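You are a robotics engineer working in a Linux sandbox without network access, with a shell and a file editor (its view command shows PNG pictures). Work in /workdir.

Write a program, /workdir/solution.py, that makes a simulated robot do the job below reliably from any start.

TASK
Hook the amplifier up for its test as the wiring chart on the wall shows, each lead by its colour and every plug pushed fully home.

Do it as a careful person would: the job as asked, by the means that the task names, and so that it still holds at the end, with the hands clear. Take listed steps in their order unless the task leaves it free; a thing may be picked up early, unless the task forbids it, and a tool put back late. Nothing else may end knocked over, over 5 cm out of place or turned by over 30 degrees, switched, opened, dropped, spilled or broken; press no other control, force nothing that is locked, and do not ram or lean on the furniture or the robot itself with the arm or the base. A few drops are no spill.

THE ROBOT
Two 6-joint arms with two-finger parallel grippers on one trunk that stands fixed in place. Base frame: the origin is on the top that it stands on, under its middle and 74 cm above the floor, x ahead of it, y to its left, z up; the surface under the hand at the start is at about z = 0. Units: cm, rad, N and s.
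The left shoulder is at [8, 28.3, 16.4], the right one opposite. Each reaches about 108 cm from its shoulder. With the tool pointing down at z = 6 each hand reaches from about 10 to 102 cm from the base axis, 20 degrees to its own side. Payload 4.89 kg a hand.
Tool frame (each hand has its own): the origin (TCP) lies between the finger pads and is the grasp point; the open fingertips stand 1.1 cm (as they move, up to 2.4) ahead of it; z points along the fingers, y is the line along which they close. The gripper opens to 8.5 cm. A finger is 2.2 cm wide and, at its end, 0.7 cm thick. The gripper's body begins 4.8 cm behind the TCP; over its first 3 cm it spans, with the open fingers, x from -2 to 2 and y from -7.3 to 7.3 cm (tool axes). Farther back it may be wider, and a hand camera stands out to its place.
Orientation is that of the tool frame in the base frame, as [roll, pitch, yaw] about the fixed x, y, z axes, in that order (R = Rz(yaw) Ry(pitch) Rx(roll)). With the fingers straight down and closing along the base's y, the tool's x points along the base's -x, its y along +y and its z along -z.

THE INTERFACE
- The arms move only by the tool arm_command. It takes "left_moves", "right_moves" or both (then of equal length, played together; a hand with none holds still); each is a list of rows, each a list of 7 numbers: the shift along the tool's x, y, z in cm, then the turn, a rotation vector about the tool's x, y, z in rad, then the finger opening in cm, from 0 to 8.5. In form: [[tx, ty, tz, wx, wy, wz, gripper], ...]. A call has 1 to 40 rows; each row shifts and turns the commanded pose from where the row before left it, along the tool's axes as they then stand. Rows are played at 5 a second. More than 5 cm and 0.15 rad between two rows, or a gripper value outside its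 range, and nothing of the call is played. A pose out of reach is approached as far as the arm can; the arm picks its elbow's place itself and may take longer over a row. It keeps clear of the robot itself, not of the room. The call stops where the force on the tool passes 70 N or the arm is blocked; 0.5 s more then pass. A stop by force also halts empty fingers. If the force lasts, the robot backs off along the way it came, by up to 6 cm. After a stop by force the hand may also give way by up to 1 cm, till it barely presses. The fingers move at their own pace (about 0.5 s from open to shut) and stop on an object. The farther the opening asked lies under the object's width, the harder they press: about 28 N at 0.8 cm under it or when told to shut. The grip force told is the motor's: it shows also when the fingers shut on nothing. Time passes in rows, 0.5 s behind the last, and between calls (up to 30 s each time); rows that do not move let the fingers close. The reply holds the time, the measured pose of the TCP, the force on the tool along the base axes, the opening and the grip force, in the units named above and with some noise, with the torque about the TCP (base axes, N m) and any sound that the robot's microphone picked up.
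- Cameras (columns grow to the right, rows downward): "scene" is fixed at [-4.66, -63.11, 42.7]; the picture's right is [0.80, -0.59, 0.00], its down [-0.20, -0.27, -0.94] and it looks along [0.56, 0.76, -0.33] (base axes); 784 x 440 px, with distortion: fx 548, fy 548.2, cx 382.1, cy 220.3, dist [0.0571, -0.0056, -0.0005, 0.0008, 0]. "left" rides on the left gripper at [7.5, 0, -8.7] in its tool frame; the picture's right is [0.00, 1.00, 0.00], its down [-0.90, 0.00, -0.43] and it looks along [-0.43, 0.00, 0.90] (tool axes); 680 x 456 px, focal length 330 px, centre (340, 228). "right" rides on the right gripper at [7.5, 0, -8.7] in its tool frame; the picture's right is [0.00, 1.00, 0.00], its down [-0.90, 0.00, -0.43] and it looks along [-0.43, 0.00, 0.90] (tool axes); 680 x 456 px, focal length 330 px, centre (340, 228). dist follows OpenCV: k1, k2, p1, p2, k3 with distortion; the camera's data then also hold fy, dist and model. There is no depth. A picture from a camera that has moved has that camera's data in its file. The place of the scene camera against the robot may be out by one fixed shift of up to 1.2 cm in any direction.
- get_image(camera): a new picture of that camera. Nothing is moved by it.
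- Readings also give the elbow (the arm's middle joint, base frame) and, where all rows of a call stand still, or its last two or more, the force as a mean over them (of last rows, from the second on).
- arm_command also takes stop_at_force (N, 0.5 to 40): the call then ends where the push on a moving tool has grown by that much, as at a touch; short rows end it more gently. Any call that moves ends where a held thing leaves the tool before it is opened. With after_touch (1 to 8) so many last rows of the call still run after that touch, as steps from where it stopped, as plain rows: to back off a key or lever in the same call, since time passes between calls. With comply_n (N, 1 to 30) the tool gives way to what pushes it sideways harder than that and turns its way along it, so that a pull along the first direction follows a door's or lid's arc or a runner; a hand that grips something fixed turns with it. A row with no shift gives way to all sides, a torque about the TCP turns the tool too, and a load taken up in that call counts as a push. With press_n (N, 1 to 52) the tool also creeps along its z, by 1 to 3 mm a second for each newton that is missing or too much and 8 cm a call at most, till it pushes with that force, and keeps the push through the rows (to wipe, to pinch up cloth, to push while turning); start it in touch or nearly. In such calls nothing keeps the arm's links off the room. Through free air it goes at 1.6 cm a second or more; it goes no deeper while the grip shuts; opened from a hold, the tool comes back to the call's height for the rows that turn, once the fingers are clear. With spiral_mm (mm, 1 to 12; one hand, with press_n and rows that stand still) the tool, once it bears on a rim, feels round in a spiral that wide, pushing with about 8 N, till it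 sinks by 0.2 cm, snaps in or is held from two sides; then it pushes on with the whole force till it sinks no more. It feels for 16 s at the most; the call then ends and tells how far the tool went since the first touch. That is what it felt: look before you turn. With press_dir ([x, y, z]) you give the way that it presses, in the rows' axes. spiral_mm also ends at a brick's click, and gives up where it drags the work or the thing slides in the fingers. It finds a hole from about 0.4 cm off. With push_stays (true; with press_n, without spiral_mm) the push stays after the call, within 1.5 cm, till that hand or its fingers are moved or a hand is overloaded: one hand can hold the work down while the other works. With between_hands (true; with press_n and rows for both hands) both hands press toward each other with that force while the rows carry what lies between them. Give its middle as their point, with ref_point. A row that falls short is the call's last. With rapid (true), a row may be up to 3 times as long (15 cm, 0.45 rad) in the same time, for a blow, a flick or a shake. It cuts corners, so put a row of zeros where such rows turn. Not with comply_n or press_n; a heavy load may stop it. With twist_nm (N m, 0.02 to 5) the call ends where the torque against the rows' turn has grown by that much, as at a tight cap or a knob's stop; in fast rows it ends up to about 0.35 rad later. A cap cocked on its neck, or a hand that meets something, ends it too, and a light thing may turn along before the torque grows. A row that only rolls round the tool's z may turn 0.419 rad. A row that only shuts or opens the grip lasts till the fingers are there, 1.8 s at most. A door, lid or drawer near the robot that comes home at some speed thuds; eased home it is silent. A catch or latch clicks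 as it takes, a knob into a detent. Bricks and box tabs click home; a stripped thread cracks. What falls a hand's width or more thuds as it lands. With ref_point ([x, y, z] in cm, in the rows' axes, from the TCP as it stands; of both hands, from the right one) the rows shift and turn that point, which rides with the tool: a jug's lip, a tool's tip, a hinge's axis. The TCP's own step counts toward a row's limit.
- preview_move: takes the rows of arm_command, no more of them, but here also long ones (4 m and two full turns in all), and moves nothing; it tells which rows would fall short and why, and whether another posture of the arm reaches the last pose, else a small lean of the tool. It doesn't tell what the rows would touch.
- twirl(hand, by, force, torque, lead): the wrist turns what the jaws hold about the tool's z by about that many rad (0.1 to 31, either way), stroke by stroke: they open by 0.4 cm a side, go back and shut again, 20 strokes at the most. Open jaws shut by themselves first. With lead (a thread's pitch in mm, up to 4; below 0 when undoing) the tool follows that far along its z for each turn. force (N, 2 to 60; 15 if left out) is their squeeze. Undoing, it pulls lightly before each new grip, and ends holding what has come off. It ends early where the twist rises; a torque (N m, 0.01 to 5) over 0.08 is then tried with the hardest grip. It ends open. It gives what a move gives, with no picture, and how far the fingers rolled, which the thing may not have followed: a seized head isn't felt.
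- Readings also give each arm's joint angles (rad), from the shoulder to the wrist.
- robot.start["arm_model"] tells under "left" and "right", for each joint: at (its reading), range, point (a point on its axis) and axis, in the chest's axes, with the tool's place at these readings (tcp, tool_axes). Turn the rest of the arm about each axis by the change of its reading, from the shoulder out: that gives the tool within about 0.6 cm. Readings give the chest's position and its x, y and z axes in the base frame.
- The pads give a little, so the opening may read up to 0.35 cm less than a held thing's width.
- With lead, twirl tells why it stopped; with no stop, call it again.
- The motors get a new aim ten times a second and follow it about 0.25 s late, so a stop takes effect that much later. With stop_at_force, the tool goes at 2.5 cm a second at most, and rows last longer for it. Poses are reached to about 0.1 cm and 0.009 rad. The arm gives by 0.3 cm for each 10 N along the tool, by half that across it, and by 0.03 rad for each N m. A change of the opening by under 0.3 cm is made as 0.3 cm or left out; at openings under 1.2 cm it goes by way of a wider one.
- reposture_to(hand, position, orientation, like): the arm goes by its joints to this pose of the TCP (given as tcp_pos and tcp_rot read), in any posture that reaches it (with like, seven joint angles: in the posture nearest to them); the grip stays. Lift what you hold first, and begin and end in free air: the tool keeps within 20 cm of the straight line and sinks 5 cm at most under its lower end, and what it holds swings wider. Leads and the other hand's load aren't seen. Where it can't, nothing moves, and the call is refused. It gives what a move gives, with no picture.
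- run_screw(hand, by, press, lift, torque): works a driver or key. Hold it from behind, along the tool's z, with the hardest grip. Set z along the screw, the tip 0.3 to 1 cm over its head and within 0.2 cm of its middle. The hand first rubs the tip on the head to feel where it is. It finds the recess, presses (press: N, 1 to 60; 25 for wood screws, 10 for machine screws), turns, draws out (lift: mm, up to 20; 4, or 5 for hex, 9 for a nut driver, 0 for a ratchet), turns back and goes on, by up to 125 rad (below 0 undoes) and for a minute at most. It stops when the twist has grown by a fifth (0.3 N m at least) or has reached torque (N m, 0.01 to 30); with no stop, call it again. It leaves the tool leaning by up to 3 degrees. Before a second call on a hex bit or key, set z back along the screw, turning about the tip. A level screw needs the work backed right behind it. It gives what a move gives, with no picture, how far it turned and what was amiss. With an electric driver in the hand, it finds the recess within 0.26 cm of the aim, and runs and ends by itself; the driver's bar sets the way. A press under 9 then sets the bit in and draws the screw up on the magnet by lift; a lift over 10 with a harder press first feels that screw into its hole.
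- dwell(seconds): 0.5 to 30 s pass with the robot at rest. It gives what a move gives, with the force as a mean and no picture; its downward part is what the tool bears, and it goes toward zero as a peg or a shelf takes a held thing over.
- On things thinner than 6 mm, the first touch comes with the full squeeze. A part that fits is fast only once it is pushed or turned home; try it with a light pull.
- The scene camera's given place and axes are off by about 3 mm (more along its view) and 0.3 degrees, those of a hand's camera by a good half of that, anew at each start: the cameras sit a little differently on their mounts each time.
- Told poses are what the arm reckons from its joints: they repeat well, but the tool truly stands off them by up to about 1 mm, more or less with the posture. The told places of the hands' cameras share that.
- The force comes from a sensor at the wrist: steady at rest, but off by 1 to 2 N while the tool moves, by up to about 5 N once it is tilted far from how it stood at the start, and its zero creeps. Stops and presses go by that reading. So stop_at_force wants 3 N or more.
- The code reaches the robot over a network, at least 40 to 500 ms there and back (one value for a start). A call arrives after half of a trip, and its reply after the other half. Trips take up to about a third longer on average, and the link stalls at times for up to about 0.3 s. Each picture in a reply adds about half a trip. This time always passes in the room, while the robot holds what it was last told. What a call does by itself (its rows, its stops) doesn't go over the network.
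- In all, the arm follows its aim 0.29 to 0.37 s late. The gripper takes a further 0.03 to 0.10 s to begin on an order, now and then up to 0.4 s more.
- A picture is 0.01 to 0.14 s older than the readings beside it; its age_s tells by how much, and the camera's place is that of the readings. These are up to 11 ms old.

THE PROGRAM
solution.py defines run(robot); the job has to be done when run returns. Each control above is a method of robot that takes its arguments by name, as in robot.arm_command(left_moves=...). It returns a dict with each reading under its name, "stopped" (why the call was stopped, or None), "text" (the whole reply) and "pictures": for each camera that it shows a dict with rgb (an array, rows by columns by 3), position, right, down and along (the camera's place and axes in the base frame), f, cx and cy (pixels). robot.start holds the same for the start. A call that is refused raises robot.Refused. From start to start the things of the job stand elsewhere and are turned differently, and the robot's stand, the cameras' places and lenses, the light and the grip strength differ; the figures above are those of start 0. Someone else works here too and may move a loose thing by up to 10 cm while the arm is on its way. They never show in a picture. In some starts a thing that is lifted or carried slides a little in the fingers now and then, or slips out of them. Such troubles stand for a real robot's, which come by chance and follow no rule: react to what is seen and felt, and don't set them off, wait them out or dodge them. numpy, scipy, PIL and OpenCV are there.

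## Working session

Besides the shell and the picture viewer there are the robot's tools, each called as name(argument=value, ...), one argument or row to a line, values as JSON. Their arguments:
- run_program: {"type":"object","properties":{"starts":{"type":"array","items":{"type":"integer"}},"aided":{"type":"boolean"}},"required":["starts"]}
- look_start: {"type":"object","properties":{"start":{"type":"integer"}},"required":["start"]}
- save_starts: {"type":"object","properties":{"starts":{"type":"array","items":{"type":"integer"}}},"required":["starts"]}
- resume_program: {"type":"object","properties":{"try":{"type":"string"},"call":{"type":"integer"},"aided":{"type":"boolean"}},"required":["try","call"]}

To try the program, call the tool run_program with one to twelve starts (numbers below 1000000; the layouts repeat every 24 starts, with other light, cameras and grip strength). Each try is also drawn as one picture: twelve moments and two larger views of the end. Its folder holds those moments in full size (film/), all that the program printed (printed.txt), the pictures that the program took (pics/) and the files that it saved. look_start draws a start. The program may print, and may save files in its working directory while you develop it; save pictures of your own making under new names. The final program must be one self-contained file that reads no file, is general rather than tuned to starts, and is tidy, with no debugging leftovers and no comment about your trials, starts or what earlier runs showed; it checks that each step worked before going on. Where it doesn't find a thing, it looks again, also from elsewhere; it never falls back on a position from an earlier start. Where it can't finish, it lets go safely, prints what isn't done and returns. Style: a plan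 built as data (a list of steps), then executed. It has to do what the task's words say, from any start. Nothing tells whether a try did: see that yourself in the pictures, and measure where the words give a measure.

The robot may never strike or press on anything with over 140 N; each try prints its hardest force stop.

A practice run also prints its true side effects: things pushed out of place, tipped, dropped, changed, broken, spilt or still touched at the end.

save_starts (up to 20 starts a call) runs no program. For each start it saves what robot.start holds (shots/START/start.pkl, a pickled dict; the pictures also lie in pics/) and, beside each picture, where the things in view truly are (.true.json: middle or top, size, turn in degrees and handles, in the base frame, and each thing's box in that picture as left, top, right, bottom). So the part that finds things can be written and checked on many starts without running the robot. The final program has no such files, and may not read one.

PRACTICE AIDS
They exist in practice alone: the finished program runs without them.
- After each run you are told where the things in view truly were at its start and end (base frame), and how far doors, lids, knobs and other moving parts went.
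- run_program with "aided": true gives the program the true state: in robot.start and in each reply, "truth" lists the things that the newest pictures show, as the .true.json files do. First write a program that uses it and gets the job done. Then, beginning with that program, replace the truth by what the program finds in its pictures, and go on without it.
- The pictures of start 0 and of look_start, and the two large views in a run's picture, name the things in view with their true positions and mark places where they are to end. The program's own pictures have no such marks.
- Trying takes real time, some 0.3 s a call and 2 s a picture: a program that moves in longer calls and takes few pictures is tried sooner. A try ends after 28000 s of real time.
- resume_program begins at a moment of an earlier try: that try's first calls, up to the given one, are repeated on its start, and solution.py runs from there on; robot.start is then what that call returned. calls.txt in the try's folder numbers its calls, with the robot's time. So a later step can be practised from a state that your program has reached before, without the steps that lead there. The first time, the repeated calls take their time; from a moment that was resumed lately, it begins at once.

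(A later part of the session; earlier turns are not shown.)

```bash
cd /workdir; cat src/a_head.py src/b_see.py
```

```text
"""Hook the amplifier up as the wiring chart shows.

The left hand does the work and the right one is parked. A hand pose is the array
[x, y, z, heading, tilt, roll] (cm, rad): with all angles zero the fingers point down and
close along y; heading turns about the vertical, tilt swings the fingertips ahead along the
heading and roll swings them to its left.
"""
import copy
import itertools
from collections import Counter
from contextlib import contextmanager, suppress
from dataclasses import dataclass, replace
from functools import cached_property, partial

import cv2
import numpy as np
from scipy import ndimage
from scipy.optimize import least_squares
from scipy.spatial.transform import Rotation

# Plugs (cm): radius of the body and length of the pin, by the colour of the lead.
PLUGS = {"blue": (0.75, 2.9), "green": (0.75, 2.9), "black": (0.6, 0.9),
         "white": (0.6, 1.3), "red": (0.6, 1.3), "yellow": (0.6, 1.3)}
BODY, SLEEVE = 2.9, 1.0
CORD, CORD_WIDTH = 36.0, 0.45

# Sockets from left to right, on the chart as on the bench, with the height of their housings.
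SOCKETS = [("LEFT IN", 12.8), ("TONE L", 9.4), ("TONE R", 9.4), ("SPK L", 9.4), ("IN L", 9.4),
           ("IN R", 9.4), ("DC IN", 9.4), ("MON", 9.4), ("SPK R", 9.4), ("12 V OUT", 9.4),
           ("LEVEL IN", 12.8), ("RIGHT IN", 12.8)]
RING_RADII = (0.42, 1.03)
RING_HEIGHT = 4.0       # first guess; the survey measures it
ROW_LENGTH = 82.0       # the housings stand within this of the side wall
BACK_WALL = 27.0        # behind the housings' fronts

# The robot.
DOWN = np.diag([-1.0, 1.0, -1.0])
CAMERA_AT = np.array([7.5, 0.0, -8.7])
CAMERA_AXES = np.array([[0.0, -0.903, -0.43], [1.0, 0.0, 0.0], [0.0, -0.43, 0.903]])
FROM_ABOVE = np.array([0.0, -0.18, 0.0])    # tool angles at which the free rows look straight down
FREE_ROWS = 252         # picture rows that the fingers never cover
PARKED = np.array([[40.0, -40.0, 40.0, -0.4, 0.0, 0.0], [27.0, -80.0, 38.0, -1.0, 0.0, 0.0]])
# Views of the sockets: how far from the wall to aim, the tool's heading, tilt and roll, the distance.
SURVEY = [(14, 0.5, 0.45, 0.0, 27), (22, 0.0, 0.3, 0.35, 24), (34, -0.4, 0.55, 0.0, 26),
          (44, 0.5, 0.7, -0.2, 24), (56, 0.0, 0.35, 0.0, 22), (70, -0.5, 0.65, 0.1, 24),
          (68, 0.4, 0.5, 0.0, 28)]
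# Rounds of looking for plugs: how far before the housings, from how far, and the least score.
CLEARLY = 0.42
SEARCH = [(13, 34, CLEARLY), (22, 28, CLEARLY), (6, 24, 0.36)]
# Tries at carrying a plug: how much higher than usual, and the tug (N) at which to stop.
CARRYING = [(0.0, 9.0), (7.0, 11.0), (2.0, 13.0)]
TUG = 12.0              # N at which the empty hand stops once there are leads that can catch it
GIVE = np.array([0.0, 0.014, 0.022])     # cm for each N of sideways force on a plug going in
FIRM = 18.0             # N with which a plug is pushed on after its snap
TRIES, ROUNDS = 5, 4    # of each step, and of the whole plan
ROLLS = np.arange(0, 0.62, 0.06)        # about a plug's axis, to keep the wrist off the side wall
HANDY = 3.0             # a hold that costs no more is taken without looking for other ways
AWKWARD = 5.0           # where all holds cost more, the lead is first lifted out by its cord
PAD = 2.2               # a finger's width
TIP_HEIGHT = 0.06       # of the fingertips over the bench at a grasp
SLACK = 1.1             # the fingers open by so much more than a plug is thick
WIDE = 8.5              # the widest opening
TRAVEL_HEIGHT = 6.0     # fingertips stay over this, clear of seated plugs and their cords


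class Setback(Exception):
    """A step did not work out; the hand is free and the step may be tried again."""


class Caught(Setback):
    """The lead in the hand is held back by something."""


# ---------------------------------------------------------------- geometry

def tool_axes(pose):
    """Rotation matrices of one or many poses."""
    pose = np.asarray(pose, float)
    angles = np.stack([pose[..., 3], pose[..., 5], -pose[..., 4]], -1).reshape(-1, 3)
    turn = Rotation.from_euler("ZXY", angles).as_matrix() @ DOWN
    return turn.reshape(pose.shape[:-1] + (3, 3))


def poses_with(point_in_tool, at, angles):
    """Poses with these angles that bring a point of the tool to a place."""
    poses = np.concatenate([np.zeros_like(angles, float), angles], -1)
    poses[..., :3] = at - np.einsum("...ij,...j->...i", tool_axes(poses), point_in_tool)
    return poses


def shifted(pose, shift):
    return np.asarray(pose, float) + np.concatenate([shift, np.zeros_like(shift)], -1)


def level(heading):
    """Level unit vectors along the headings."""
    heading = np.asarray(heading, float)
    return np.stack([np.cos(heading), np.sin(heading), np.zeros_like(heading)], -1)


def bearing(vectors):
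    return np.arctan2(vectors[..., 1], vectors[..., 0])


def nearest(points, point):
    return np.linalg.norm(points - point, axis=-1).min()


def wrapped(angle):
    return (angle + np.pi) % (2 * np.pi) - np.pi


def grid(*axes):
    """All combinations of the axes' values, one in each row."""
    return np.stack(np.meshgrid(*axes, indexing="ij"), -1).reshape(-1, len(axes)).astype(float)


def plane(xs, ys, zs):
    """Points of a plane, as rows by columns by 3; one of the three is a single number."""
    return np.stack(np.meshgrid(xs, ys, zs, indexing="ij"), -1).squeeze()


def fingertip(opening):
    """How far the fingertips stand ahead of the TCP."""
    return np.sqrt(5.75 ** 2 - (opening / 2 - 0.57) ** 2) - 3.3


def hand_outline(opening):
    """Points on the outside of the gripper and its camera, in the tool frame."""
    half, tip = opening / 2, fingertip(opening)
    knuckle = 6.4 + 0.07 * opening
    side = [(x, y, tip - back) for back in (0.0, 0.9, 1.8, 2.7, 3.6) for x in (-1.1, 0.0, 1.1)
            for y in (half, half + 0.75 + 0.22 * back)]
    linkage = ((half + 1.0, tip - 4.2), (half + 3.0, tip - 4.6), (half + 3.3, tip - 5.5),
               ((half + 3.3 + knuckle) / 2, -4.8), (knuckle, -6.2), (knuckle, -7.5), (5.5, -9.5))
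    side += [(x * (2.0 if y < 4.5 else 1.6), y, z) for x in (-1, 1) for y, z in linkage]
    side += [(x, 1.4, z) for x in (-2.0, 2.0) for z in (-3.5, -5.0, -6.5, -8.0)]
    side += [(4.0 * np.cos(a), 4.0 * np.sin(a), z) for a in np.linspace(0, np.pi, 5)
             for z in (-9.8, -12.0, -15.0)]
    side += [(x, 2.2, z) for x in (-3.5, -5.7) for z in (-8.4, -10.3, -12.3)]
    side += [(x, 1.6, z) for x, z in ((6.5, -9.3), (8.8, -8.2), (10.0, -10.8), (7.5, -12.0))]
    side = np.array(side)
    return np.vstack([side, side * [1, -1, 1]])


def placed(outline, poses):
    """Points of the tool frame in the base frame, at each pose."""
    return poses[..., None, :3] + outline @ np.swapaxes(tool_axes(poses), -1, -2)


class Room:
    """What the left arm has to keep clear of: bench, walls, housings, seated plugs, itself."""

    def __init__(self, start):
        joints = np.array(start["arm_model"]["left"]["point"]) + start["chest position"]
        self.shoulder = joints[0]
        self.upper_offset = np.linalg.norm(joints[1] - joints[0])
        self.wall = self.face = None
        self.sockets = None     # their centres, once surveyed
        self.seated = {}        # socket index -> colour

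    def arm(self, poses):
        """Balls (centres, radii) of the arm's root and of its outer links; and what is in reach."""
        upper, fore, across, wrist_link, hand_link = 42.5, 39.2, 12.7, 10.0, 24.2
        along = tool_axes(poses)[:, :, 2]
        wrist3 = poses[:, :3] - hand_link * along
        out = wrist3 - self.shoulder
        span = np.hypot(out[:, 0], out[:, 1])
        pan = np.arctan2(out[:, 1], out[:, 0]) + np.arcsin(np.minimum(1, (across + 0.7) / span))
        ahead, right, up = level(pan), level(pan - np.pi / 2), np.array([0.0, 0.0, 1.0])
        link = np.cross(right, along)
        bend = np.linalg.norm(link, axis=1)
        link /= bend[:, None]
        wrist2 = wrist3 - wrist_link * link
        wrist1 = wrist2 - across * right
        far, high = np.sum((wrist1 - self.shoulder) * ahead, 1), wrist1[:, 2] - self.shoulder[2]
        reach = np.hypot(far, high)
        opening = np.clip((upper ** 2 + reach ** 2 - fore ** 2) / (2 * upper * reach), -1, 1)
        rise = (np.arctan2(high, far) + np.arccos(opening))[:, None]
        raised = upper * (np.cos(rise) * ahead + np.sin(rise) * up)
        elbow = self.shoulder + 0.7 * right + raised
        root = [(self.shoulder + 0 * right + up * z, r) for z, r in ((-12, 7.5), (-6, 6.2), (2, 6.2))]
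        root += [(self.shoulder + right * s, 6.2) for s in (5, 10, 16)]
        root += [(self.shoulder + right * self.upper_offset + raised * s, 5.3)
                 for s in (0.1, 0.2, 0.3, 0.4, 0.5, 0.6)]
        outer = [(wrist1 + right * s, 4.7 if s < 0 else 4.2) for s in (-2.5, 2, 7, 12)]
        outer += [(wrist2 + link * s, 4.2) for s in (-2, 2, 6, 10)]
        outer += [(wrist3 + along * s, 4.2) for s in (-2, 3, 8)]
        able = ((span > across + 4) & (bend > 0.4) & (reach > 14.5) & (reach < upper + fore - 2)
                & (rise[:, 0] < np.radians(175)) & (np.abs(poses[:, 3]) < 2.75))
        return [(np.stack([c for c, _ in balls], 1), np.array([r for _, r in balls]))
                for balls in (root, outer, [(elbow, 5.6)])] + [able]

    def without(self, socket):
        """The room as it would be with that socket empty."""
        room = copy.copy(self)
        room.seated = {index: colour for index, colour in self.seated.items() if index != socket}
        return room

    def distance(self, points):
        """How far points are from the walls, the housings and the seated plugs."""
        x, y, z = np.moveaxis(points, -1, 0)
        gap = np.minimum(self.wall - y, self.face + BACK_WALL - x)
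        if self.sockets is None:
            return np.minimum(gap, np.maximum(self.face - x, z - max(h for _, h in SOCKETS)))
        for index, (centre, (_, height)) in enumerate(zip(self.sockets, SOCKETS)):
            aside = np.abs(y - centre[1])
            gap = np.minimum(gap, np.maximum(np.maximum(centre[0] - x, z - height), aside - 5.0))
            if index in self.seated:
                before = centre[0] - x - BODY
                radius = np.interp(before, [0, SLEEVE, SLEEVE + 3], [PLUGS[self.seated[index]][0], 0.25, -0.2])
                off = np.hypot(aside, np.maximum(z - centre[2], 0)) - radius
                gap = np.minimum(gap, np.where(before < SLEEVE + 3, off, np.inf))
        return gap

    def margin(self, poses, outline, floor=-0.5):
        """Room to spare at each pose: below 0 it must not be taken, from 1 on it is ample."""
        poses = np.atleast_2d(poses)
        (root, root_r), (outer, outer_r), (elbow, elbow_r), able = self.arm(poses)
        hand = placed(outline, poses)
        own = np.linalg.norm(outer[:, :, None] - root[:, None], axis=-1) - outer_r[:, None] - root_r
        own_hand = np.linalg.norm(hand[:, ::3, None] - root[:, None], axis=-1) - root_r
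        spare = np.min([(self.distance(outer) - outer_r).min(1) - 0.6,
                        (self.distance(elbow) - elbow_r).min(1) - 1.0,
                        (self.distance(hand).min(1) - 0.2) / 0.4,
                        (own.min((1, 2)) - 1.2) / 2.0,
                        (own_hand.min((1, 2)) - 1.5) / 3.5], 0)
        return np.where(able & (hand[..., 2].min(1) >= floor), spare, -10.0)

    def line_margin(self, starts, ends, outline, floor=-0.5, samples=12):
        """The least margin along straight ways between poses."""
        starts, ends = np.broadcast_arrays(np.atleast_2d(starts), np.atleast_2d(ends))
        share = np.linspace(0, 1, samples + 1)[1:, None, None]
        way = (starts + share * (ends - starts)).reshape(-1, 6)
        return self.margin(way, outline, floor).reshape(samples, -1).min(0)

    def routes(self, start, goal, outline):
        """Ways from start to goal as lists of poses: the straight one, then ever wider detours."""
        ends = np.array([start, goal])
        floor = min(TRAVEL_HEIGHT, placed(outline, ends)[..., 2].min()) - 0.5
        need = min(0.7, self.margin(ends, outline).min() - 0.15)
        if self.line_margin(start, goal, outline, floor, 24)[0] >= need:
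            yield [goal]
        draw = np.random.default_rng(0)
        for size in (0.5, 1.0, 1.5, 2.5, 4.0):
            detour = (draw.normal(size=(120, 6)) * [2.5, 2.5, 2, 0.15, 0.1, 0.1] + [1, -2, 1.5, 0, 0, 0]) * size
            share = draw.uniform(0.05, 0.95, (120, 1))
            vias = start + share * (goal - start) + detour
            vias = vias[np.argsort(np.linalg.norm(detour * [1, 1, 1, 8, 15, 15], axis=1))]
            for via in vias[self.margin(vias, outline, floor) > 1]:
                if self.line_margin([start, via], [via, goal], outline, floor, 18).min() >= need:
                    yield [via, goal]
                    break


# ---------------------------------------------------------------- moving

class Hand:
    """One arm with its gripper, moved along straight lines between poses."""

    def __init__(self, robot, name):
        self.robot, self.name = robot, name
        self.grip = WIDE        # the opening asked for
        self.snaps = 0          # how many have been heard
        self.note(robot.start)

    def note(self, reply):
        turn = Rotation.from_euler("xyz", reply[self.name + "_tcp_rot"]).as_matrix()
        heading, roll, pitch = Rotation.from_matrix(turn @ DOWN).as_euler("ZXY")
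        self.pose = np.array([*reply[self.name + "_tcp_pos"], heading, -pitch, roll])
        self.opening = reply[self.name + "_opening"]
        self.force = np.array(reply[self.name + "_force"])
        return reply

    def play(self, rows, **options):
        reply = self.robot.arm_command(**{self.name + "_moves": rows}, **options)
        self.snaps += any(line.startswith("heard") and "snap" in line for line in reply["text"].splitlines())
        return self.note(reply)

    def rows(self, way):
        """The command rows that lead from each pose of a way to the next."""
        axes = tool_axes(way)
        shifts = np.einsum("nji,nj->ni", axes[:-1], np.diff(way[:, :3], axis=0))
        turns = Rotation.from_matrix(axes[:-1].transpose(0, 2, 1) @ axes[1:]).as_rotvec()
        return [row + [float(self.grip)] for row in np.hstack([shifts, turns]).tolist()]

    def way(self, goals, step, turn=0.11):
        """Poses from here straight through the goals, at most step cm and turn rad apart."""
        way = [self.pose]
        for goal in np.atleast_2d(goals):
            change = goal - way[-1]
            count = int(max(np.linalg.norm(change[:3]) / step, np.linalg.norm(change[3:]) / turn)) + 1
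            way += list(way[-1] + np.linspace(0, 1, count + 1)[1:, None] * change)
        return np.array(way)

    def can_reach(self, goals):
        rows = self.rows(self.way(goals, 15.0, 0.5))
        return "fall short" not in self.robot.preview_move(**{self.name + "_moves": rows})["text"]

    def move(self, goals, step=4.0, **options):
        """Go straight through one or more poses, till the end or a stop."""
        way = self.way(goals, step)
        for first in range(0, len(way) - 1, 40):
            reply = self.play(self.rows(way[first:first + 41]), **options)
            if reply["stopped"]:
                break
        return reply

    def stand(self, rows=1, **options):
        return self.play([[0.0] * 6 + [float(self.grip)]] * rows, **options)

    def nudge(self, shift, angles=None):
        """Shift the commanded pose, and make up for what a load has turned the hand from these angles."""
        goal = np.concatenate([self.pose[:3] + shift, self.pose[3:] if angles is None else angles])
        return self.play(self.rows(np.array([self.pose, goal])))

        self.grip = opening
        return self.stand()

    def is_at(self, goal):
        error = np.abs(self.pose - goal)
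        return error[:3].max() < 0.4 and error[3:].max() < 0.04


# ---------------------------------------------------------------- seeing

class View:
    """A hand camera's picture, with the camera's place corrected by the mount's shift and turn."""

    def __init__(self, picture, mount):
        self.picture = picture
        self.rgb = picture["rgb"]
        told = np.column_stack([picture["right"], picture["down"], picture["along"]])
        self.eye = np.asarray(picture["position"]) + told @ mount[:3]
        self.axes = told @ Rotation.from_rotvec(mount[3:]).as_matrix()
        self.centre = np.array([picture["cx"], picture["cy"]]) - 0.5

    def pixels(self, points):
        seen = (points - self.eye) @ self.axes
        return self.centre + self.picture["f"] * seen[..., :2] / np.maximum(seen[..., 2:], 0.1)

    def sees(self, points):
        u, v = np.moveaxis(self.pixels(points), -1, 0)
        return (u > 1) & (u < self.rgb.shape[1] - 2) & (v > 1) & (v < FREE_ROWS)

    def colours(self, points):
        """The picture's colours at a rows by columns array of points."""
        where = self.pixels(points).astype(np.float32)
        return cv2.remap(self.rgb.astype(np.float32), where, None, cv2.INTER_LINEAR,
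                         borderMode=cv2.BORDER_REPLICATE)


def tones(colours, ground):
    """Brightness, red over green and green over blue, as log ratios to the ground's colour."""
    red, green, blue = np.moveaxis(np.log(colours + 4) - np.log(ground + 4), -1, 0)
    return (red + green + blue) / 3, red - green, green - blue


def ramp(value, low, high):
    return np.clip((value - low) / (high - low), 0, 1)


def bench_ends(view, axis):
    """Where the bare bench ends, ahead of the camera (axis 0) or to its left (axis 1); or None."""
    step = 0.1
    xs = view.eye[0] + np.arange(-4, 3 if axis else 32, step)
    ys = view.eye[1] + np.arange(-12, 36 if axis else 6, step)
    points = plane(xs, ys, 0.0)
    colours = cv2.GaussianBlur(view.colours(points), (0, 0), 1.5)
    near = view.sees(points) & (np.linalg.norm(points[..., :2] - view.eye[:2], axis=-1) < 8)
    light, red, yellow = tones(colours, np.median(colours[near], 0))
    cooler = np.median(-red - yellow + 0.1 * ramp(np.abs(light), 0.35, 0.6), 1 - axis)
    beyond = ndimage.binary_opening(ndimage.median_filter(cooler, 9) > 0.08, np.ones(40))
    places = (xs, ys)[axis]
    ends = places[beyond & (places > view.eye[axis])]
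    return ends[0] if len(ends) else None


def find_rings(view, face, wall):
    """Centres of the sockets' light rings in a view, as points on the plane x = face."""
    step = 0.06
    ys, zs = np.arange(wall - ROW_LENGTH - 10, wall, step), np.arange(0.5, 7.5, step)
    points = plane(face, ys, zs)
    radius = np.hypot(*np.mgrid[-21:22, -21:22]) * step
    ring = (radius > RING_RADII[0]) & (radius < RING_RADII[1])
    ring = cv2.GaussianBlur(ring.astype(np.float32), (0, 0), 1.5)
    match = cv2.matchTemplate(view.colours(points).mean(-1), ring, cv2.TM_CCOEFF_NORMED)
    whole = ndimage.minimum_filter(view.sees(points), 43)[21:-21, 21:-21]
    peaks = (match == ndimage.maximum_filter(match, 41)) & (match > 0.72) & whole
    centres = []
    for i, j in np.argwhere(peaks[1:-1, 1:-1]) + 1:
        fine = [0.5 * (a - c) / (a - 2 * b + c) for a, b, c in (match[i - 1:i + 2, j], match[i, j - 1:j + 2])]
        centres.append([face, ys[i + 21] + fine[0] * step, zs[j + 21] + fine[1] * step])
    return np.array(centres).reshape(-1, 3)


def fit_sockets(views, face, wall):
    """The sockets' centres and the camera's mount, from several views of the rings; or None."""
    sightings = []
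    for index, view in enumerate(views):
        rings = find_rings(view, face, wall)
        if len(rings) >= 2:
            rings = rings[np.abs(rings[:, 2] - np.median(rings[:, 2])) < 0.6]
            sightings += [(ring[1], index, *view.pixels(ring)) for ring in rings]
    if not sightings:
        return None
    sightings = np.array(sorted(sightings, reverse=True))
    groups = np.split(sightings, np.flatnonzero(-np.diff(sightings[:, 0]) > 1.8) + 1)
    groups = [group for group in groups if len(group) >= 2]
    if len(groups) != len(SOCKETS):
        return None
    socket = np.concatenate([np.full(len(group), i) for i, group in enumerate(groups)])
    sightings = np.vstack(groups)

    def centres(values):
        x, slant, z, ys = values[6], values[7], values[8], values[9:]
        return np.column_stack([x + slant * (ys - ys.mean()), ys, np.full(len(ys), z)])

    def misses(values):
        where = centres(values)[socket]
        out = [values[:3] / 0.4, values[3:6] / 0.008]
        for index, view in enumerate(views):
            mine = sightings[:, 1] == index
            out.append((View(view.picture, values[:6]).pixels(where[mine]) - sightings[mine, 2:]).ravel())
        return np.concatenate(out)

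    guess = np.concatenate([np.zeros(6), [face, 0.0, RING_HEIGHT], [group[:, 0].mean() for group in groups]])
    fit = least_squares(misses, guess, loss="soft_l1", x_scale="jac")
    if np.median(np.abs(fit.fun)) > 1.0:
        return None
    return centres(fit.x), fit.x[:6]


def chart_lines(view, x, middle):
    """The colour of the line that leaves each socket of the chart, from left to right; or None."""
    step = 0.1
    points = plane(x, np.arange(middle + 45, middle - 45, -step), np.arange(50, 15, -step))
    colours, seen = view.colours(points).transpose(1, 0, 2), view.sees(points).T
    shade = np.log(colours.mean(-1) + 4) - np.log(np.percentile(colours.mean(-1)[seen], 70) + 4)
    boxes = ndimage.binary_opening((shade < -0.35) & seen, np.ones((7, 13)))
    widths = boxes.sum(1)
    if widths.max() < 20 / step:
        return None
    band = np.flatnonzero(widths > 0.4 * widths.max())
    columns = np.flatnonzero(boxes[band].any(0))
    inside = slice(columns[0], columns[-1])
    votes = []
    for row in range(band[-1], band[-1] + int(5 / step)):
        strip = ndimage.gaussian_filter1d(colours[row:row + 8, inside].mean(0), 1.2, axis=0)
        light, red, yellow = tones(strip, ndimage.percentile_filter(strip, 70, (61, 1)))
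        inked = ndimage.binary_closing(np.hypot(red, yellow) - light > 0.07, np.ones(6))
        middles = [(line.start + line.stop) // 2 for (line,) in ndimage.find_objects(ndimage.label(inked)[0])]
        names = [ink_name(light[at], red[at], yellow[at]) for at in middles]
        if sorted(names) == sorted(2 * list(PLUGS)):
            votes.append(tuple(names))
    best = max(set(votes), key=votes.count, default=None)
    return best if votes.count(best) >= 3 else None


def ink_name(light, red, yellow):
    """The name of a line's colour on white paper."""
    if np.hypot(red, yellow) < 0.15 + 0.1 * abs(light):
        return "black" if light < -0.55 else "white"
    hues = {"red": 0, "yellow": 80, "green": 160, "blue": 230}
    return min(hues, key=lambda name: abs(wrapped(np.arctan2(yellow, red) - np.radians(hues[name]))))
```

```bash
cd /workdir; cat src/c_plugs.py src/c_plugs2.py
```

```text
def profile(ahead, radius):
    """The radius of a plug's body, sleeve and cord, so far ahead of its front."""
    return np.interp(ahead + BODY, [-SLEEVE - 0.1, -SLEEVE + 0.1, -0.07, 0.07], [CORD_WIDTH / 2, 0.3, 0.42, radius])


@dataclass(eq=False)
class Plug:
    """A loose plug: the middle of its body's front end, and the way that it points."""
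    colour: str
    front: np.ndarray
    heading: float
    score: float
    bench: object           # the map in which it was seen

    def points(self, ahead):
        """Points of its axis, so far ahead of its front."""
        return self.front + np.multiply.outer(ahead, level(self.heading))

    @property
    def middle(self):
        return self.points(-BODY / 2)

    @cached_property
    def course(self):
        """Points 0.5 cm apart from the plug's middle along its cord, as far as that can be followed."""
        like = cv2.GaussianBlur(self.bench.likeness[self.colour], (0, 0), 1.2)
        course, heading = list(self.points(-BODY / 2 - np.arange(6) * 0.5)), self.heading + np.pi
        kinks, bends = grid(np.linspace(-0.8, 0.8, 9), np.linspace(-0.3, 0.3, 31)).T
        turns = kinks[:, None] + np.outer(bends, np.arange(1, 6))
        while len(course) < 50:
            arcs = course[-1] + np.cumsum(0.5 * level(heading + turns), 1)
            fit = self.bench.at(like, arcs) @ [0.3, 0.25, 0.2, 0.15, 0.1] - 0.4 * bends ** 2 - 0.35 * np.abs(kinks)
            if fit.max() < 0.2:
                break
            course.append(arcs[np.argmax(fit), 0])
            heading += turns[np.argmax(fit), 0]
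        return np.array(course)

    @cached_property
    def surroundings(self):
        """The map of all that lies about, apart from this plug and the near part of its cord."""
        bench, (radius, pin) = self.bench, PLUGS[self.colour]
        own = bench.stroke(self.points([-0.4, 0.4 - BODY]), 2 * radius + 0.7) | bench.stroke(self.course, 1.1)
        metal = bench.stroke(self.points([0.0, pin]), 1.3)
        layers = [like * ~(own & (name == self.colour) | metal & (name in ("white", "black")))
                  for name, like in bench.likeness.items()]
        return np.max(layers + [0.15 * ~bench.seen], 0)


class BenchMap:
    """A view laid flat at some height over the bench: how much each spot looks like each lead."""
    STEP = 0.08

    def __init__(self, view, room, height=0.7):
        self.view, self.height = view, height
        self.corner = np.array([12.0, max(view.eye[1] - 30, room.wall - ROW_LENGTH - 8)])
        points = plane(np.arange(self.corner[0], room.face - 0.2, self.STEP),
                       np.arange(self.corner[1], min(view.eye[1] + 30, room.wall - 1), self.STEP), height)
        self.seen = view.sees(points)
        colours = cv2.GaussianBlur(view.colours(points), (0, 0), 0.8)
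        wood = np.where(self.seen[::8, ::8, None], colours[::8, ::8], np.median(colours[self.seen], 0))
        wood = cv2.resize(ndimage.median_filter(wood, (13, 13, 1)), colours.shape[1::-1])
        light, red, yellow = tones(colours, wood)
        cool, grey = -red - yellow, ramp(np.hypot(red, yellow), 0.65, 0.45)
        blue = ramp(cool, 0.55, 0.95) * ramp(-yellow, 0.2, 0.4)
        green = ramp(-red, 0.35, 0.65) * ramp(yellow, -0.15, 0.1)
        black = ramp(-ndimage.grey_opening(light, 9), 0.15, 0.45) * ramp(cool, 0.06, 0.2) * grey
        fringe = ndimage.maximum_filter(np.maximum(blue, green), 7)     # where their edges make a thin dark line
        likeness = {"blue": blue, "green": green, "red": ramp(red, 0.3, 0.6),
                    "yellow": ramp(yellow, 0.35, 0.7) * ramp(red, -0.6, -0.35),
                    "white": ramp(light, 0.2, 0.5) * ramp(cool, 0.04, 0.16) * grey,
                    "black": (1 - fringe) * black + fringe * ndimage.grey_opening(black, 4)}
        self.likeness = {name: like * self.seen for name, like in likeness.items()}
        self.covered = np.max(list(self.likeness.values()), 0)

    def at(self, layer, points, outside=0.0):
        where = (points[..., :2] - self.corner) / self.STEP
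        return ndimage.map_coordinates(layer, np.moveaxis(where, -1, 0), order=1, cval=outside)

    def stroke(self, points, width):
        """The spots within a broad line through the points."""
        cells = np.round((points[:, :2] - self.corner) / self.STEP).astype(np.int32)[:, ::-1].copy()
        blank = np.zeros(self.seen.shape, np.uint8)
        return cv2.polylines(blank, [cells], False, 1, round(width / self.STEP)) > 0

    def clutter(self, layer, places, headings, length, width):
        """The area (cm2) that a layer covers in oblongs round the places; their sides count by half."""
        along, across = grid(np.arange(-length / 2, length / 2, 0.2) + 0.1,
                             np.arange(-width / 2 - 0.3, width / 2 + 0.3, 0.1) + 0.05).T
        headings = np.asarray(headings)[..., None]
        points = (places[..., None, :] + along[:, None] * level(headings)
                  + across[:, None] * level(headings + np.pi / 2))
        return 0.02 * self.at(layer, points, 0.15) @ ramp(np.abs(across) - width / 2, 0.3, -0.3)

    def match(self, colour, guesses):
        """How well a plug's shape fits at each guess (x, y of the body's middle, and heading)."""
        radius, pin = PLUGS[colour]
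        ahead, aside = grid(np.arange(-5.4, pin + 1.4, 0.16), np.arange(-1.2, 1.21, 0.12)).T
        outside = np.maximum(np.abs(aside) - profile(ahead, radius), ahead)
        inner = ramp(outside, 0.06, -0.06)
        metal = (ahead > 0) & (ahead < pin + 0.2) & (np.abs(aside) < 0.3) & (colour in ("white", "black"))
        rim = (1 - inner) * ((outside < 0.45) | (ahead > 0) & (np.abs(aside) < 0.4)) * ~metal
        ahead, aside, inner, rim = np.array([ahead, aside, inner, rim])[:, inner + rim > 0]
        cos, sin = np.cos(guesses[:, 2:]), np.sin(guesses[:, 2:])
        ahead = ahead + BODY / 2
        points = guesses[:, None, :2] + np.stack([ahead * cos - aside * sin, ahead * sin + aside * cos], -1)
        own = self.at(self.likeness[colour], points)
        covered = self.at(self.covered, points)
        spill = own @ rim - 0.6 * np.abs(own @ (rim * np.sign(aside.round(2))))     # its partner may lie beside it
        return ((0.7 * own + 0.8 * covered - 0.5) @ inner - spill) / inner.sum()

    def plugs(self, colour):
        """What looks like plugs of a colour, the clearest first."""
        blobs = cv2.GaussianBlur(self.likeness[colour], (0, 0), 0.5 / self.STEP)
        peaks = np.argwhere((blobs == ndimage.maximum_filter(blobs, 15)) & (blobs > 0.3))
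        found = []
        for seed in peaks[np.argsort(-blobs[tuple(peaks.T)])][:10] * self.STEP + self.corner:
            heading, slide = grid(np.arange(0, 2 * np.pi, np.pi / 15), np.arange(-1.2, 1.3, 0.3)).T
            guesses = np.column_stack([seed + slide[:, None] * level(heading)[:, :2], heading])
            for size in (0.2, 0.1, 0.05, 0.025, 0.0):
                scores = self.match(colour, guesses) - 0.15 * ramp(np.cos(guesses[:, 2]), 0, -0.7)
                guesses = guesses[np.argmax(scores)] + grid(*[[-1, 0, 1]] * 2, [-0.5, 0, 0.5]) * size
            x, y, heading = guesses[0]
            front, eye = np.array([x, y, self.height]) + BODY / 2 * level(heading), self.view.eye
            front = eye + (front - eye) * (eye[2] - PLUGS[colour][0]) / (eye[2] - self.height)
            found.append(Plug(colour, front, wrapped(heading), scores.max(), self))
        plugs = []
        for plug in sorted(found, key=lambda plug: -plug.score):
            if plug.score > 0.1 and all(nearest(other.points(np.arange(-6, 1.1, 0.5)), plug.middle) > 0.9
                                        for other in plugs):
                plugs.append(plug)
        return plugs

    def cord(self, colour):
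        """Places along a lead's cord, and its direction at each."""
        like = self.likeness[colour]
        cells = np.argwhere(like[::3, ::3] > 0.6) * 3
        places = np.column_stack([cells * self.STEP + self.corner, np.full(len(cells), CORD_WIDTH / 2)])
        headings = np.arange(-np.pi / 2, np.pi / 2, np.pi / 24)
        lines = places[:, None, None] + np.linspace(-2.5, 2.5, 15)[:, None] * level(headings)[:, None]
        beside = 0.65 * level(headings + np.pi / 2)[:, None]
        fit = (self.at(like, lines) - self.at(like, lines + beside) - self.at(like, lines - beside)).mean(-1)
        clear = fit.max(1, initial=0) > 0.65
        return places[clear], headings[fit[clear].argmax(1)]

    def standoff(self, colour, socket):
        """How far a plug stands off its socket, told by its shoulder; None if no plug is seen there."""
        radius, pin = PLUGS[colour]
        xs, gaps = np.arange(-BODY - pin - 2.5, -0.9, 0.04), np.arange(-0.4, pin, 0.04)
        widths = 0.05 * self.at(self.likeness[colour], socket + plane(xs, np.arange(-1.1, 1.11, 0.05), 0.0)).sum(1)
        ahead = xs + gaps[:, None]
        used = (ahead > -BODY - SLEEVE - 0.7) & (ahead < -0.9)
        excess = widths - 2 * profile(ahead, radius)
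        excess -= np.clip(np.average(excess, 1, used), -0.15, 0.25)[:, None]
        misfit = np.average(np.abs(excess), 1, used)
        return gaps[np.argmin(misfit)] if misfit.min() < 0.15 else None

    def shows(self, plug, inset=0.0):
        """Whether a plug's place is in sight, and from steeply enough above."""
        eye = self.view.eye
        return (self.view.sees(plug.points([0.5 + inset, -BODY - SLEEVE - inset])).all()
                and abs(plug.middle[1] - eye[1]) < 0.62 * eye[2] - inset)


# ---------------------------------------------------------------- choosing what to do

@dataclass
class Hold:
    """A way to take a plug, or its cord, and to leave it elsewhere."""
    plug: Plug                  # None where it is hidden
    take: np.ndarray            # the pose at which the fingers shut
    opening: float              # of the fingers till then
    width: float                # of what they shut on
    front: np.ndarray           # of the plug's body in the tool frame; None on a cord
    cost: float
    leave: np.ndarray = None    # the pose at which they open

    def outline(self):
        """The gripper, with the pin if it holds a plug."""
        if self.front is None:
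            return hand_outline(self.width)
        tip = self.front + PLUGS[self.plug.colour][1] * np.array([-np.cos(self.take[4]), 0, np.sin(self.take[4])])
        return np.vstack([hand_outline(self.width), tip])


def cheapest(holds):
    return sorted(holds, key=lambda hold: hold.cost)


def raised(pose, outline, extra=0.0):
    """The pose moved straight up to the height of travel."""
    lowest = placed(outline, pose)[..., 2].min(-1)
    return shifted(pose, np.multiply.outer(np.maximum(TRAVEL_HEIGHT + 0.5 + extra - lowest, 0), [0, 0, 1]))


def tightness(room, poses, outline):
    """The cost of coming down to each pose: 0 with ample room, endless without any."""
    spare = np.minimum(room.margin(poses, outline), room.margin(raised(poses, outline), outline))
    return np.where(spare > 0, 1.5 * ramp(spare, 1, 0), np.inf)


def astride(places, angles, outline):
    """Poses with the fingertips just over the bench on both sides of the places, and the places' tool z."""
    poses = poses_with(np.zeros(3), places, angles)
    along = tool_axes(poses)[:, :, 2]
    depth = (placed(outline, poses)[..., 2].min(1) - TIP_HEIGHT) / along[:, 2]
    return shifted(poses, -depth[:, None] * along), depth


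def in_the_way(plug, room, places, headings, opening):
    """The cost of what else the fingers would meet; near the housings cords hang high, where they are wider."""
    near, wide = (plug.bench.clutter(plug.surroundings, places, headings, PAD + 0.3, opening + fingers)
                  for fingers in (1.4, 3.0))
    return 7 * near + 8 * near ** 2 + 2 * (wide - near) * ramp(places[..., 0], room.face - 12, room.face - 8)


def holds_on(plug, room):
    """The ways in which the arm can take a plug, the best first."""
    holds = []
    for askew in (0.0, 0.2, -0.2, 0.4, -0.4, 0.6, -0.6, 0.8, -0.8):
        if sum(hold.cost < 0.5 + 3 * askew ** 2 and hold.take[4] > 0 for hold in holds) < 3:
            holds += holds_askew(plug, room, askew)
    return cheapest(holds)


def holds_askew(plug, room, askew):
    """Holds with the hand turned against the plug; the shutting fingers turn it straight."""
    width, heading = 2 * PLUGS[plug.colour][0], wrapped(plug.heading + askew)
    opening = width / np.cos(askew) + PAD * np.tan(abs(askew)) + SLACK
    outline = hand_outline(opening)
    tilt, roll, back = grid(np.arange(-8, 9) * 0.085, np.arange(-1, 4) * 0.075, [1.5, 1.85, 2.2]).T
    poses, depth = astride(plug.points(-back), np.column_stack([heading + 0 * tilt, tilt, roll]), outline)
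    fronts = np.column_stack([-back * np.cos(tilt), 0 * back, depth + back * np.sin(tilt)])
    body = back[:, None] - np.arange(0.05, BODY, 0.1)
    on_pads = ((np.abs(body * np.cos(tilt[:, None])) < PAD / 2)
               & (depth[:, None] + body * np.sin(tilt[:, None]) < fingertip(width) - 0.12))
    pinched = 0.1 * on_pads.sum(1)
    cost = (3 * askew ** 2 + 3 * (tilt - 0.1) ** 2 + 12 * roll ** 2 + 0.8 * (PAD - pinched) + 0.5 * abs(back - 1.85)
            + in_the_way(plug, room, plug.points(-back), heading, opening))
    tip_swing = (back + PLUGS[plug.colour][1]) * (np.cos(heading) - np.cos(plug.heading))
    usable = (pinched >= 0.5) & (tip_swing < max(room.face - 0.2 - plug.points(PLUGS[plug.colour][1])[0], 0.01))
    cost[usable] += tightness(room, poses[usable], outline)
    return [Hold(plug, poses[i], opening, width, fronts[i], cost[i]) for i in np.flatnonzero(usable & (cost < np.inf))]


def into_socket(holds, room, socket):
    """Those of the holds that can bring the plug into a socket, the best first."""
    fitting, tried = [], {}
    for hold in cheapest(holds)[:400]:
        key = tuple(hold.front.round(1))
        if key not in tried:
            outline = hand_outline(hold.width + SLACK)
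            home = poses_with(hold.front, room.sockets[socket], grid([0], [hold.take[4]], ROLLS))
            before = shifted(home, [-PLUGS[hold.plug.colour][1] - 1, 0, 0])
            cost = np.maximum(tightness(room, home, outline), tightness(room, before, outline)) + ROLLS
            tried[key] = home[np.argmin(cost)], cost.min()
        home, cost = tried[key]
        if cost < np.inf:
            fitting.append(replace(hold, leave=home, cost=hold.cost + cost))
    return cheapest(fitting)


def loops(room, sockets):
    """Likely courses of a lead that is seated in two sockets: leaning left, even and leaning right."""
    left, right = room.sockets[sockets] - [BODY + SLEEVE, 0, 0]
    share, reach = np.linspace(0, 1, 60), np.arange(3.0, 40.0, 0.5)[:, None]
    y = left[1] + (right[1] - left[1]) * share ** 2 * (3 - 2 * share)
    plugs = np.vstack([end + np.outer(np.arange(BODY + SLEEVE), [1, 0, 0]) for end in (left, right)])
    courses = []
    for lean in (-1.2, 0.0, 1.2):
        x = left[0] - 3 * reach * share * (1 - share) * (1 + lean * (share - 0.5))
        lengths = np.hypot(np.diff(x), np.diff(y)).sum(1)
        courses.append(np.vstack([plugs, np.column_stack([x[np.argmin(abs(lengths - CORD))], y, 0 * y])]))
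    return np.array(courses)


def chance_covered(middles, courses):
    """How likely a lead on one of these courses would bar the fingers from plugs at these places."""
    apart = (np.asarray(middles)[..., None, None, :2] - courses[..., :2]) * [0.8, 1.0]
    return ramp(np.linalg.norm(apart, axis=-1).min(-1), 3.0, 1.9).mean(-1)


def place_costs(plug, room, middles, headings):
    """How awkward it would be to take the plug from each of these places."""
    crowded = plug.bench.clutter(plug.surroundings, middles, headings, 4.5, 5.4)
    angles = np.column_stack([headings, np.full((len(headings), 2), [0.17, 0.0])])
    outline = hand_outline(2 * PLUGS[plug.colour][0] + SLACK)
    spare = room.margin(poses_with([0, 0, fingertip(2.0) - 0.4], middles, angles), outline)
    return 2.0 * crowded + 5 * ramp(spare, 1, -2) + 0.5 * np.abs(headings)


def onto_bench(holds, room, unwelcome):
    """Those of the holds that can lay the plug in a free and handy place, the best first."""
    if not holds:
        return []
    plug = holds[0].plug
    x, y, heading = grid(np.arange(room.face - 22, room.face - PLUGS[plug.colour][1] - 2.8),
                         plug.middle[1] + np.arange(-14, 14.1, 0.7), np.array([0, 0.6]) * plug.heading).T
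    middles = np.column_stack([x, y, np.full(len(x), plug.middle[2])])
    way = np.linalg.norm(middles - plug.middle, axis=1)
    merit = place_costs(plug, room, middles, heading) + unwelcome(middles) + 0.1 * way + 2 * (way < 2)
    spots = np.argsort(merit)[:25]
    fitting = []
    for hold in holds[:12]:
        angles = np.column_stack([heading[spots], np.full((len(spots), 2), [hold.take[4], 0])])
        laid = poses_with(hold.front, middles[spots] + BODY / 2 * level(heading[spots]) + [0, 0, 0.1], angles)
        cost = merit[spots] + tightness(room, laid, hand_outline(hold.width + SLACK))
        if cost.min() < np.inf:
            fitting.append(replace(hold, leave=laid[np.argmin(cost)], cost=hold.cost + cost.min()))
    return cheapest(fitting)


def by_the_cord(plug, room, unwelcome):
    """Ways to draw a plug to a free place by its cord, the best first."""
    course, opening = plug.course, CORD_WIDTH + SLACK
    outline = hand_outline(opening)
    holds = []
    for index in range(8, min(len(course) - 1, 36), 2):
        place = course[index] * [1, 1, 0] + [0, 0, CORD_WIDTH / 2]
        away = bearing(course[index + 1] - course[index - 1])
        askew, flip, tilt, roll = grid([-0.6, -0.3, 0, 0.3, 0.6], [0, np.pi], [-0.2, 0, 0.2, 0.4], [0, 0.1]).T
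        headings = wrapped(away + flip + askew)
        poses, _ = astride(place, np.column_stack([headings, tilt, roll]), outline)
        cost = (2 * askew ** 2 + 3 * tilt ** 2 + 4 * roll + 0.3 * np.abs(headings) + tightness(room, poses, outline)
                + in_the_way(plug, room, place, headings, opening))
        take, cost = poses[np.argmin(cost)], cost.min() + 0.03 * index
        for swing in np.arange(-0.8, 0.9, 0.4) if cost < np.inf else ():
            # The plug runs along its cord's course, and then along the hand's.
            pulls = np.arange(0.5, 15.1, 0.5)[:, None] * level(away + swing)
            track = np.vstack([course[:index + 1], course[index] + pulls])
            steps = np.arange(5, len(pulls), 2)
            leave = shifted(take, pulls[steps] + [0, 0, 0.7])
            met = plug.bench.clutter(plug.surroundings, course[index] + pulls, away + swing, 0.6, 2.2)
            total = (place_costs(plug, room, track[steps], bearing(track[steps - 2] - track[steps + 2]))
                     + np.maximum.accumulate(tightness(room, leave, outline))
                     + 2.5 * np.cumsum(np.maximum(met - 0.25, 0))[steps]
                     + unwelcome(track[steps]) + 0.05 * steps + 1.0 * abs(swing))
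            if total.min() < np.inf:
                holds.append(Hold(plug, take, opening, CORD_WIDTH, None, cost + total.min(), leave[np.argmin(total)]))
    return cheapest(holds)


def out_by_the_cord(bench, room, colour, remoteness):
    """Ways to lift a cord and lay it down farther from the housings, the best first."""
    places, headings = bench.cord(colour)
    if not len(places):
        return []
    opening = CORD_WIDTH + 1.3 * SLACK
    outline = hand_outline(opening)
    others = np.max([like for name, like in bench.likeness.items() if name != colour], 0)
    cost = (remoteness(places) + 5 * bench.clutter(others, places, headings, PAD + 0.3, opening + 1.4)
            + 0.1 * np.linalg.norm(places[:, :2] - bench.view.eye[:2], axis=1))
    anchors = room.sockets[[socket for socket, seated in room.seated.items() if seated == colour]]
    askew, tilt = grid([-0.5, 0, 0.5], [0, 0.2, 0.4]).T
    pulls = grid(np.arange(-15, -4.9, 2), np.arange(-12, 12.1, 2), [0])
    holds = []
    for index in np.argsort(cost + 50 * (room.distance(places) < 1.5))[:240:4]:
        place = places[index]
        takes = astride(place, np.column_stack([headings[index] + askew, tilt, 0 * tilt]), outline)[0]
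        taking = 2 * askew ** 2 + 2 * tilt ** 2 + tightness(room, takes, outline)
        take = takes[np.argmin(taking)]
        stretch = sum(np.linalg.norm(place + pulls - anchor, axis=1) - np.linalg.norm(place - anchor)
                      for anchor in anchors)
        laying = (tightness(room, shifted(take, pulls), outline) + 0.25 * pulls[:, 0] + 0.05 * np.abs(pulls[:, 1])
                  + 0.5 * np.maximum(stretch, 0))
        if taking.min() + laying.min() < np.inf:
            leave = shifted(take, pulls[np.argmin(laying)] + [0, 0, 2.0])
            holds.append(Hold(None, take, opening, CORD_WIDTH, None, cost[index] + taking.min() + laying.min(), leave))
    return cheapest(holds)
```

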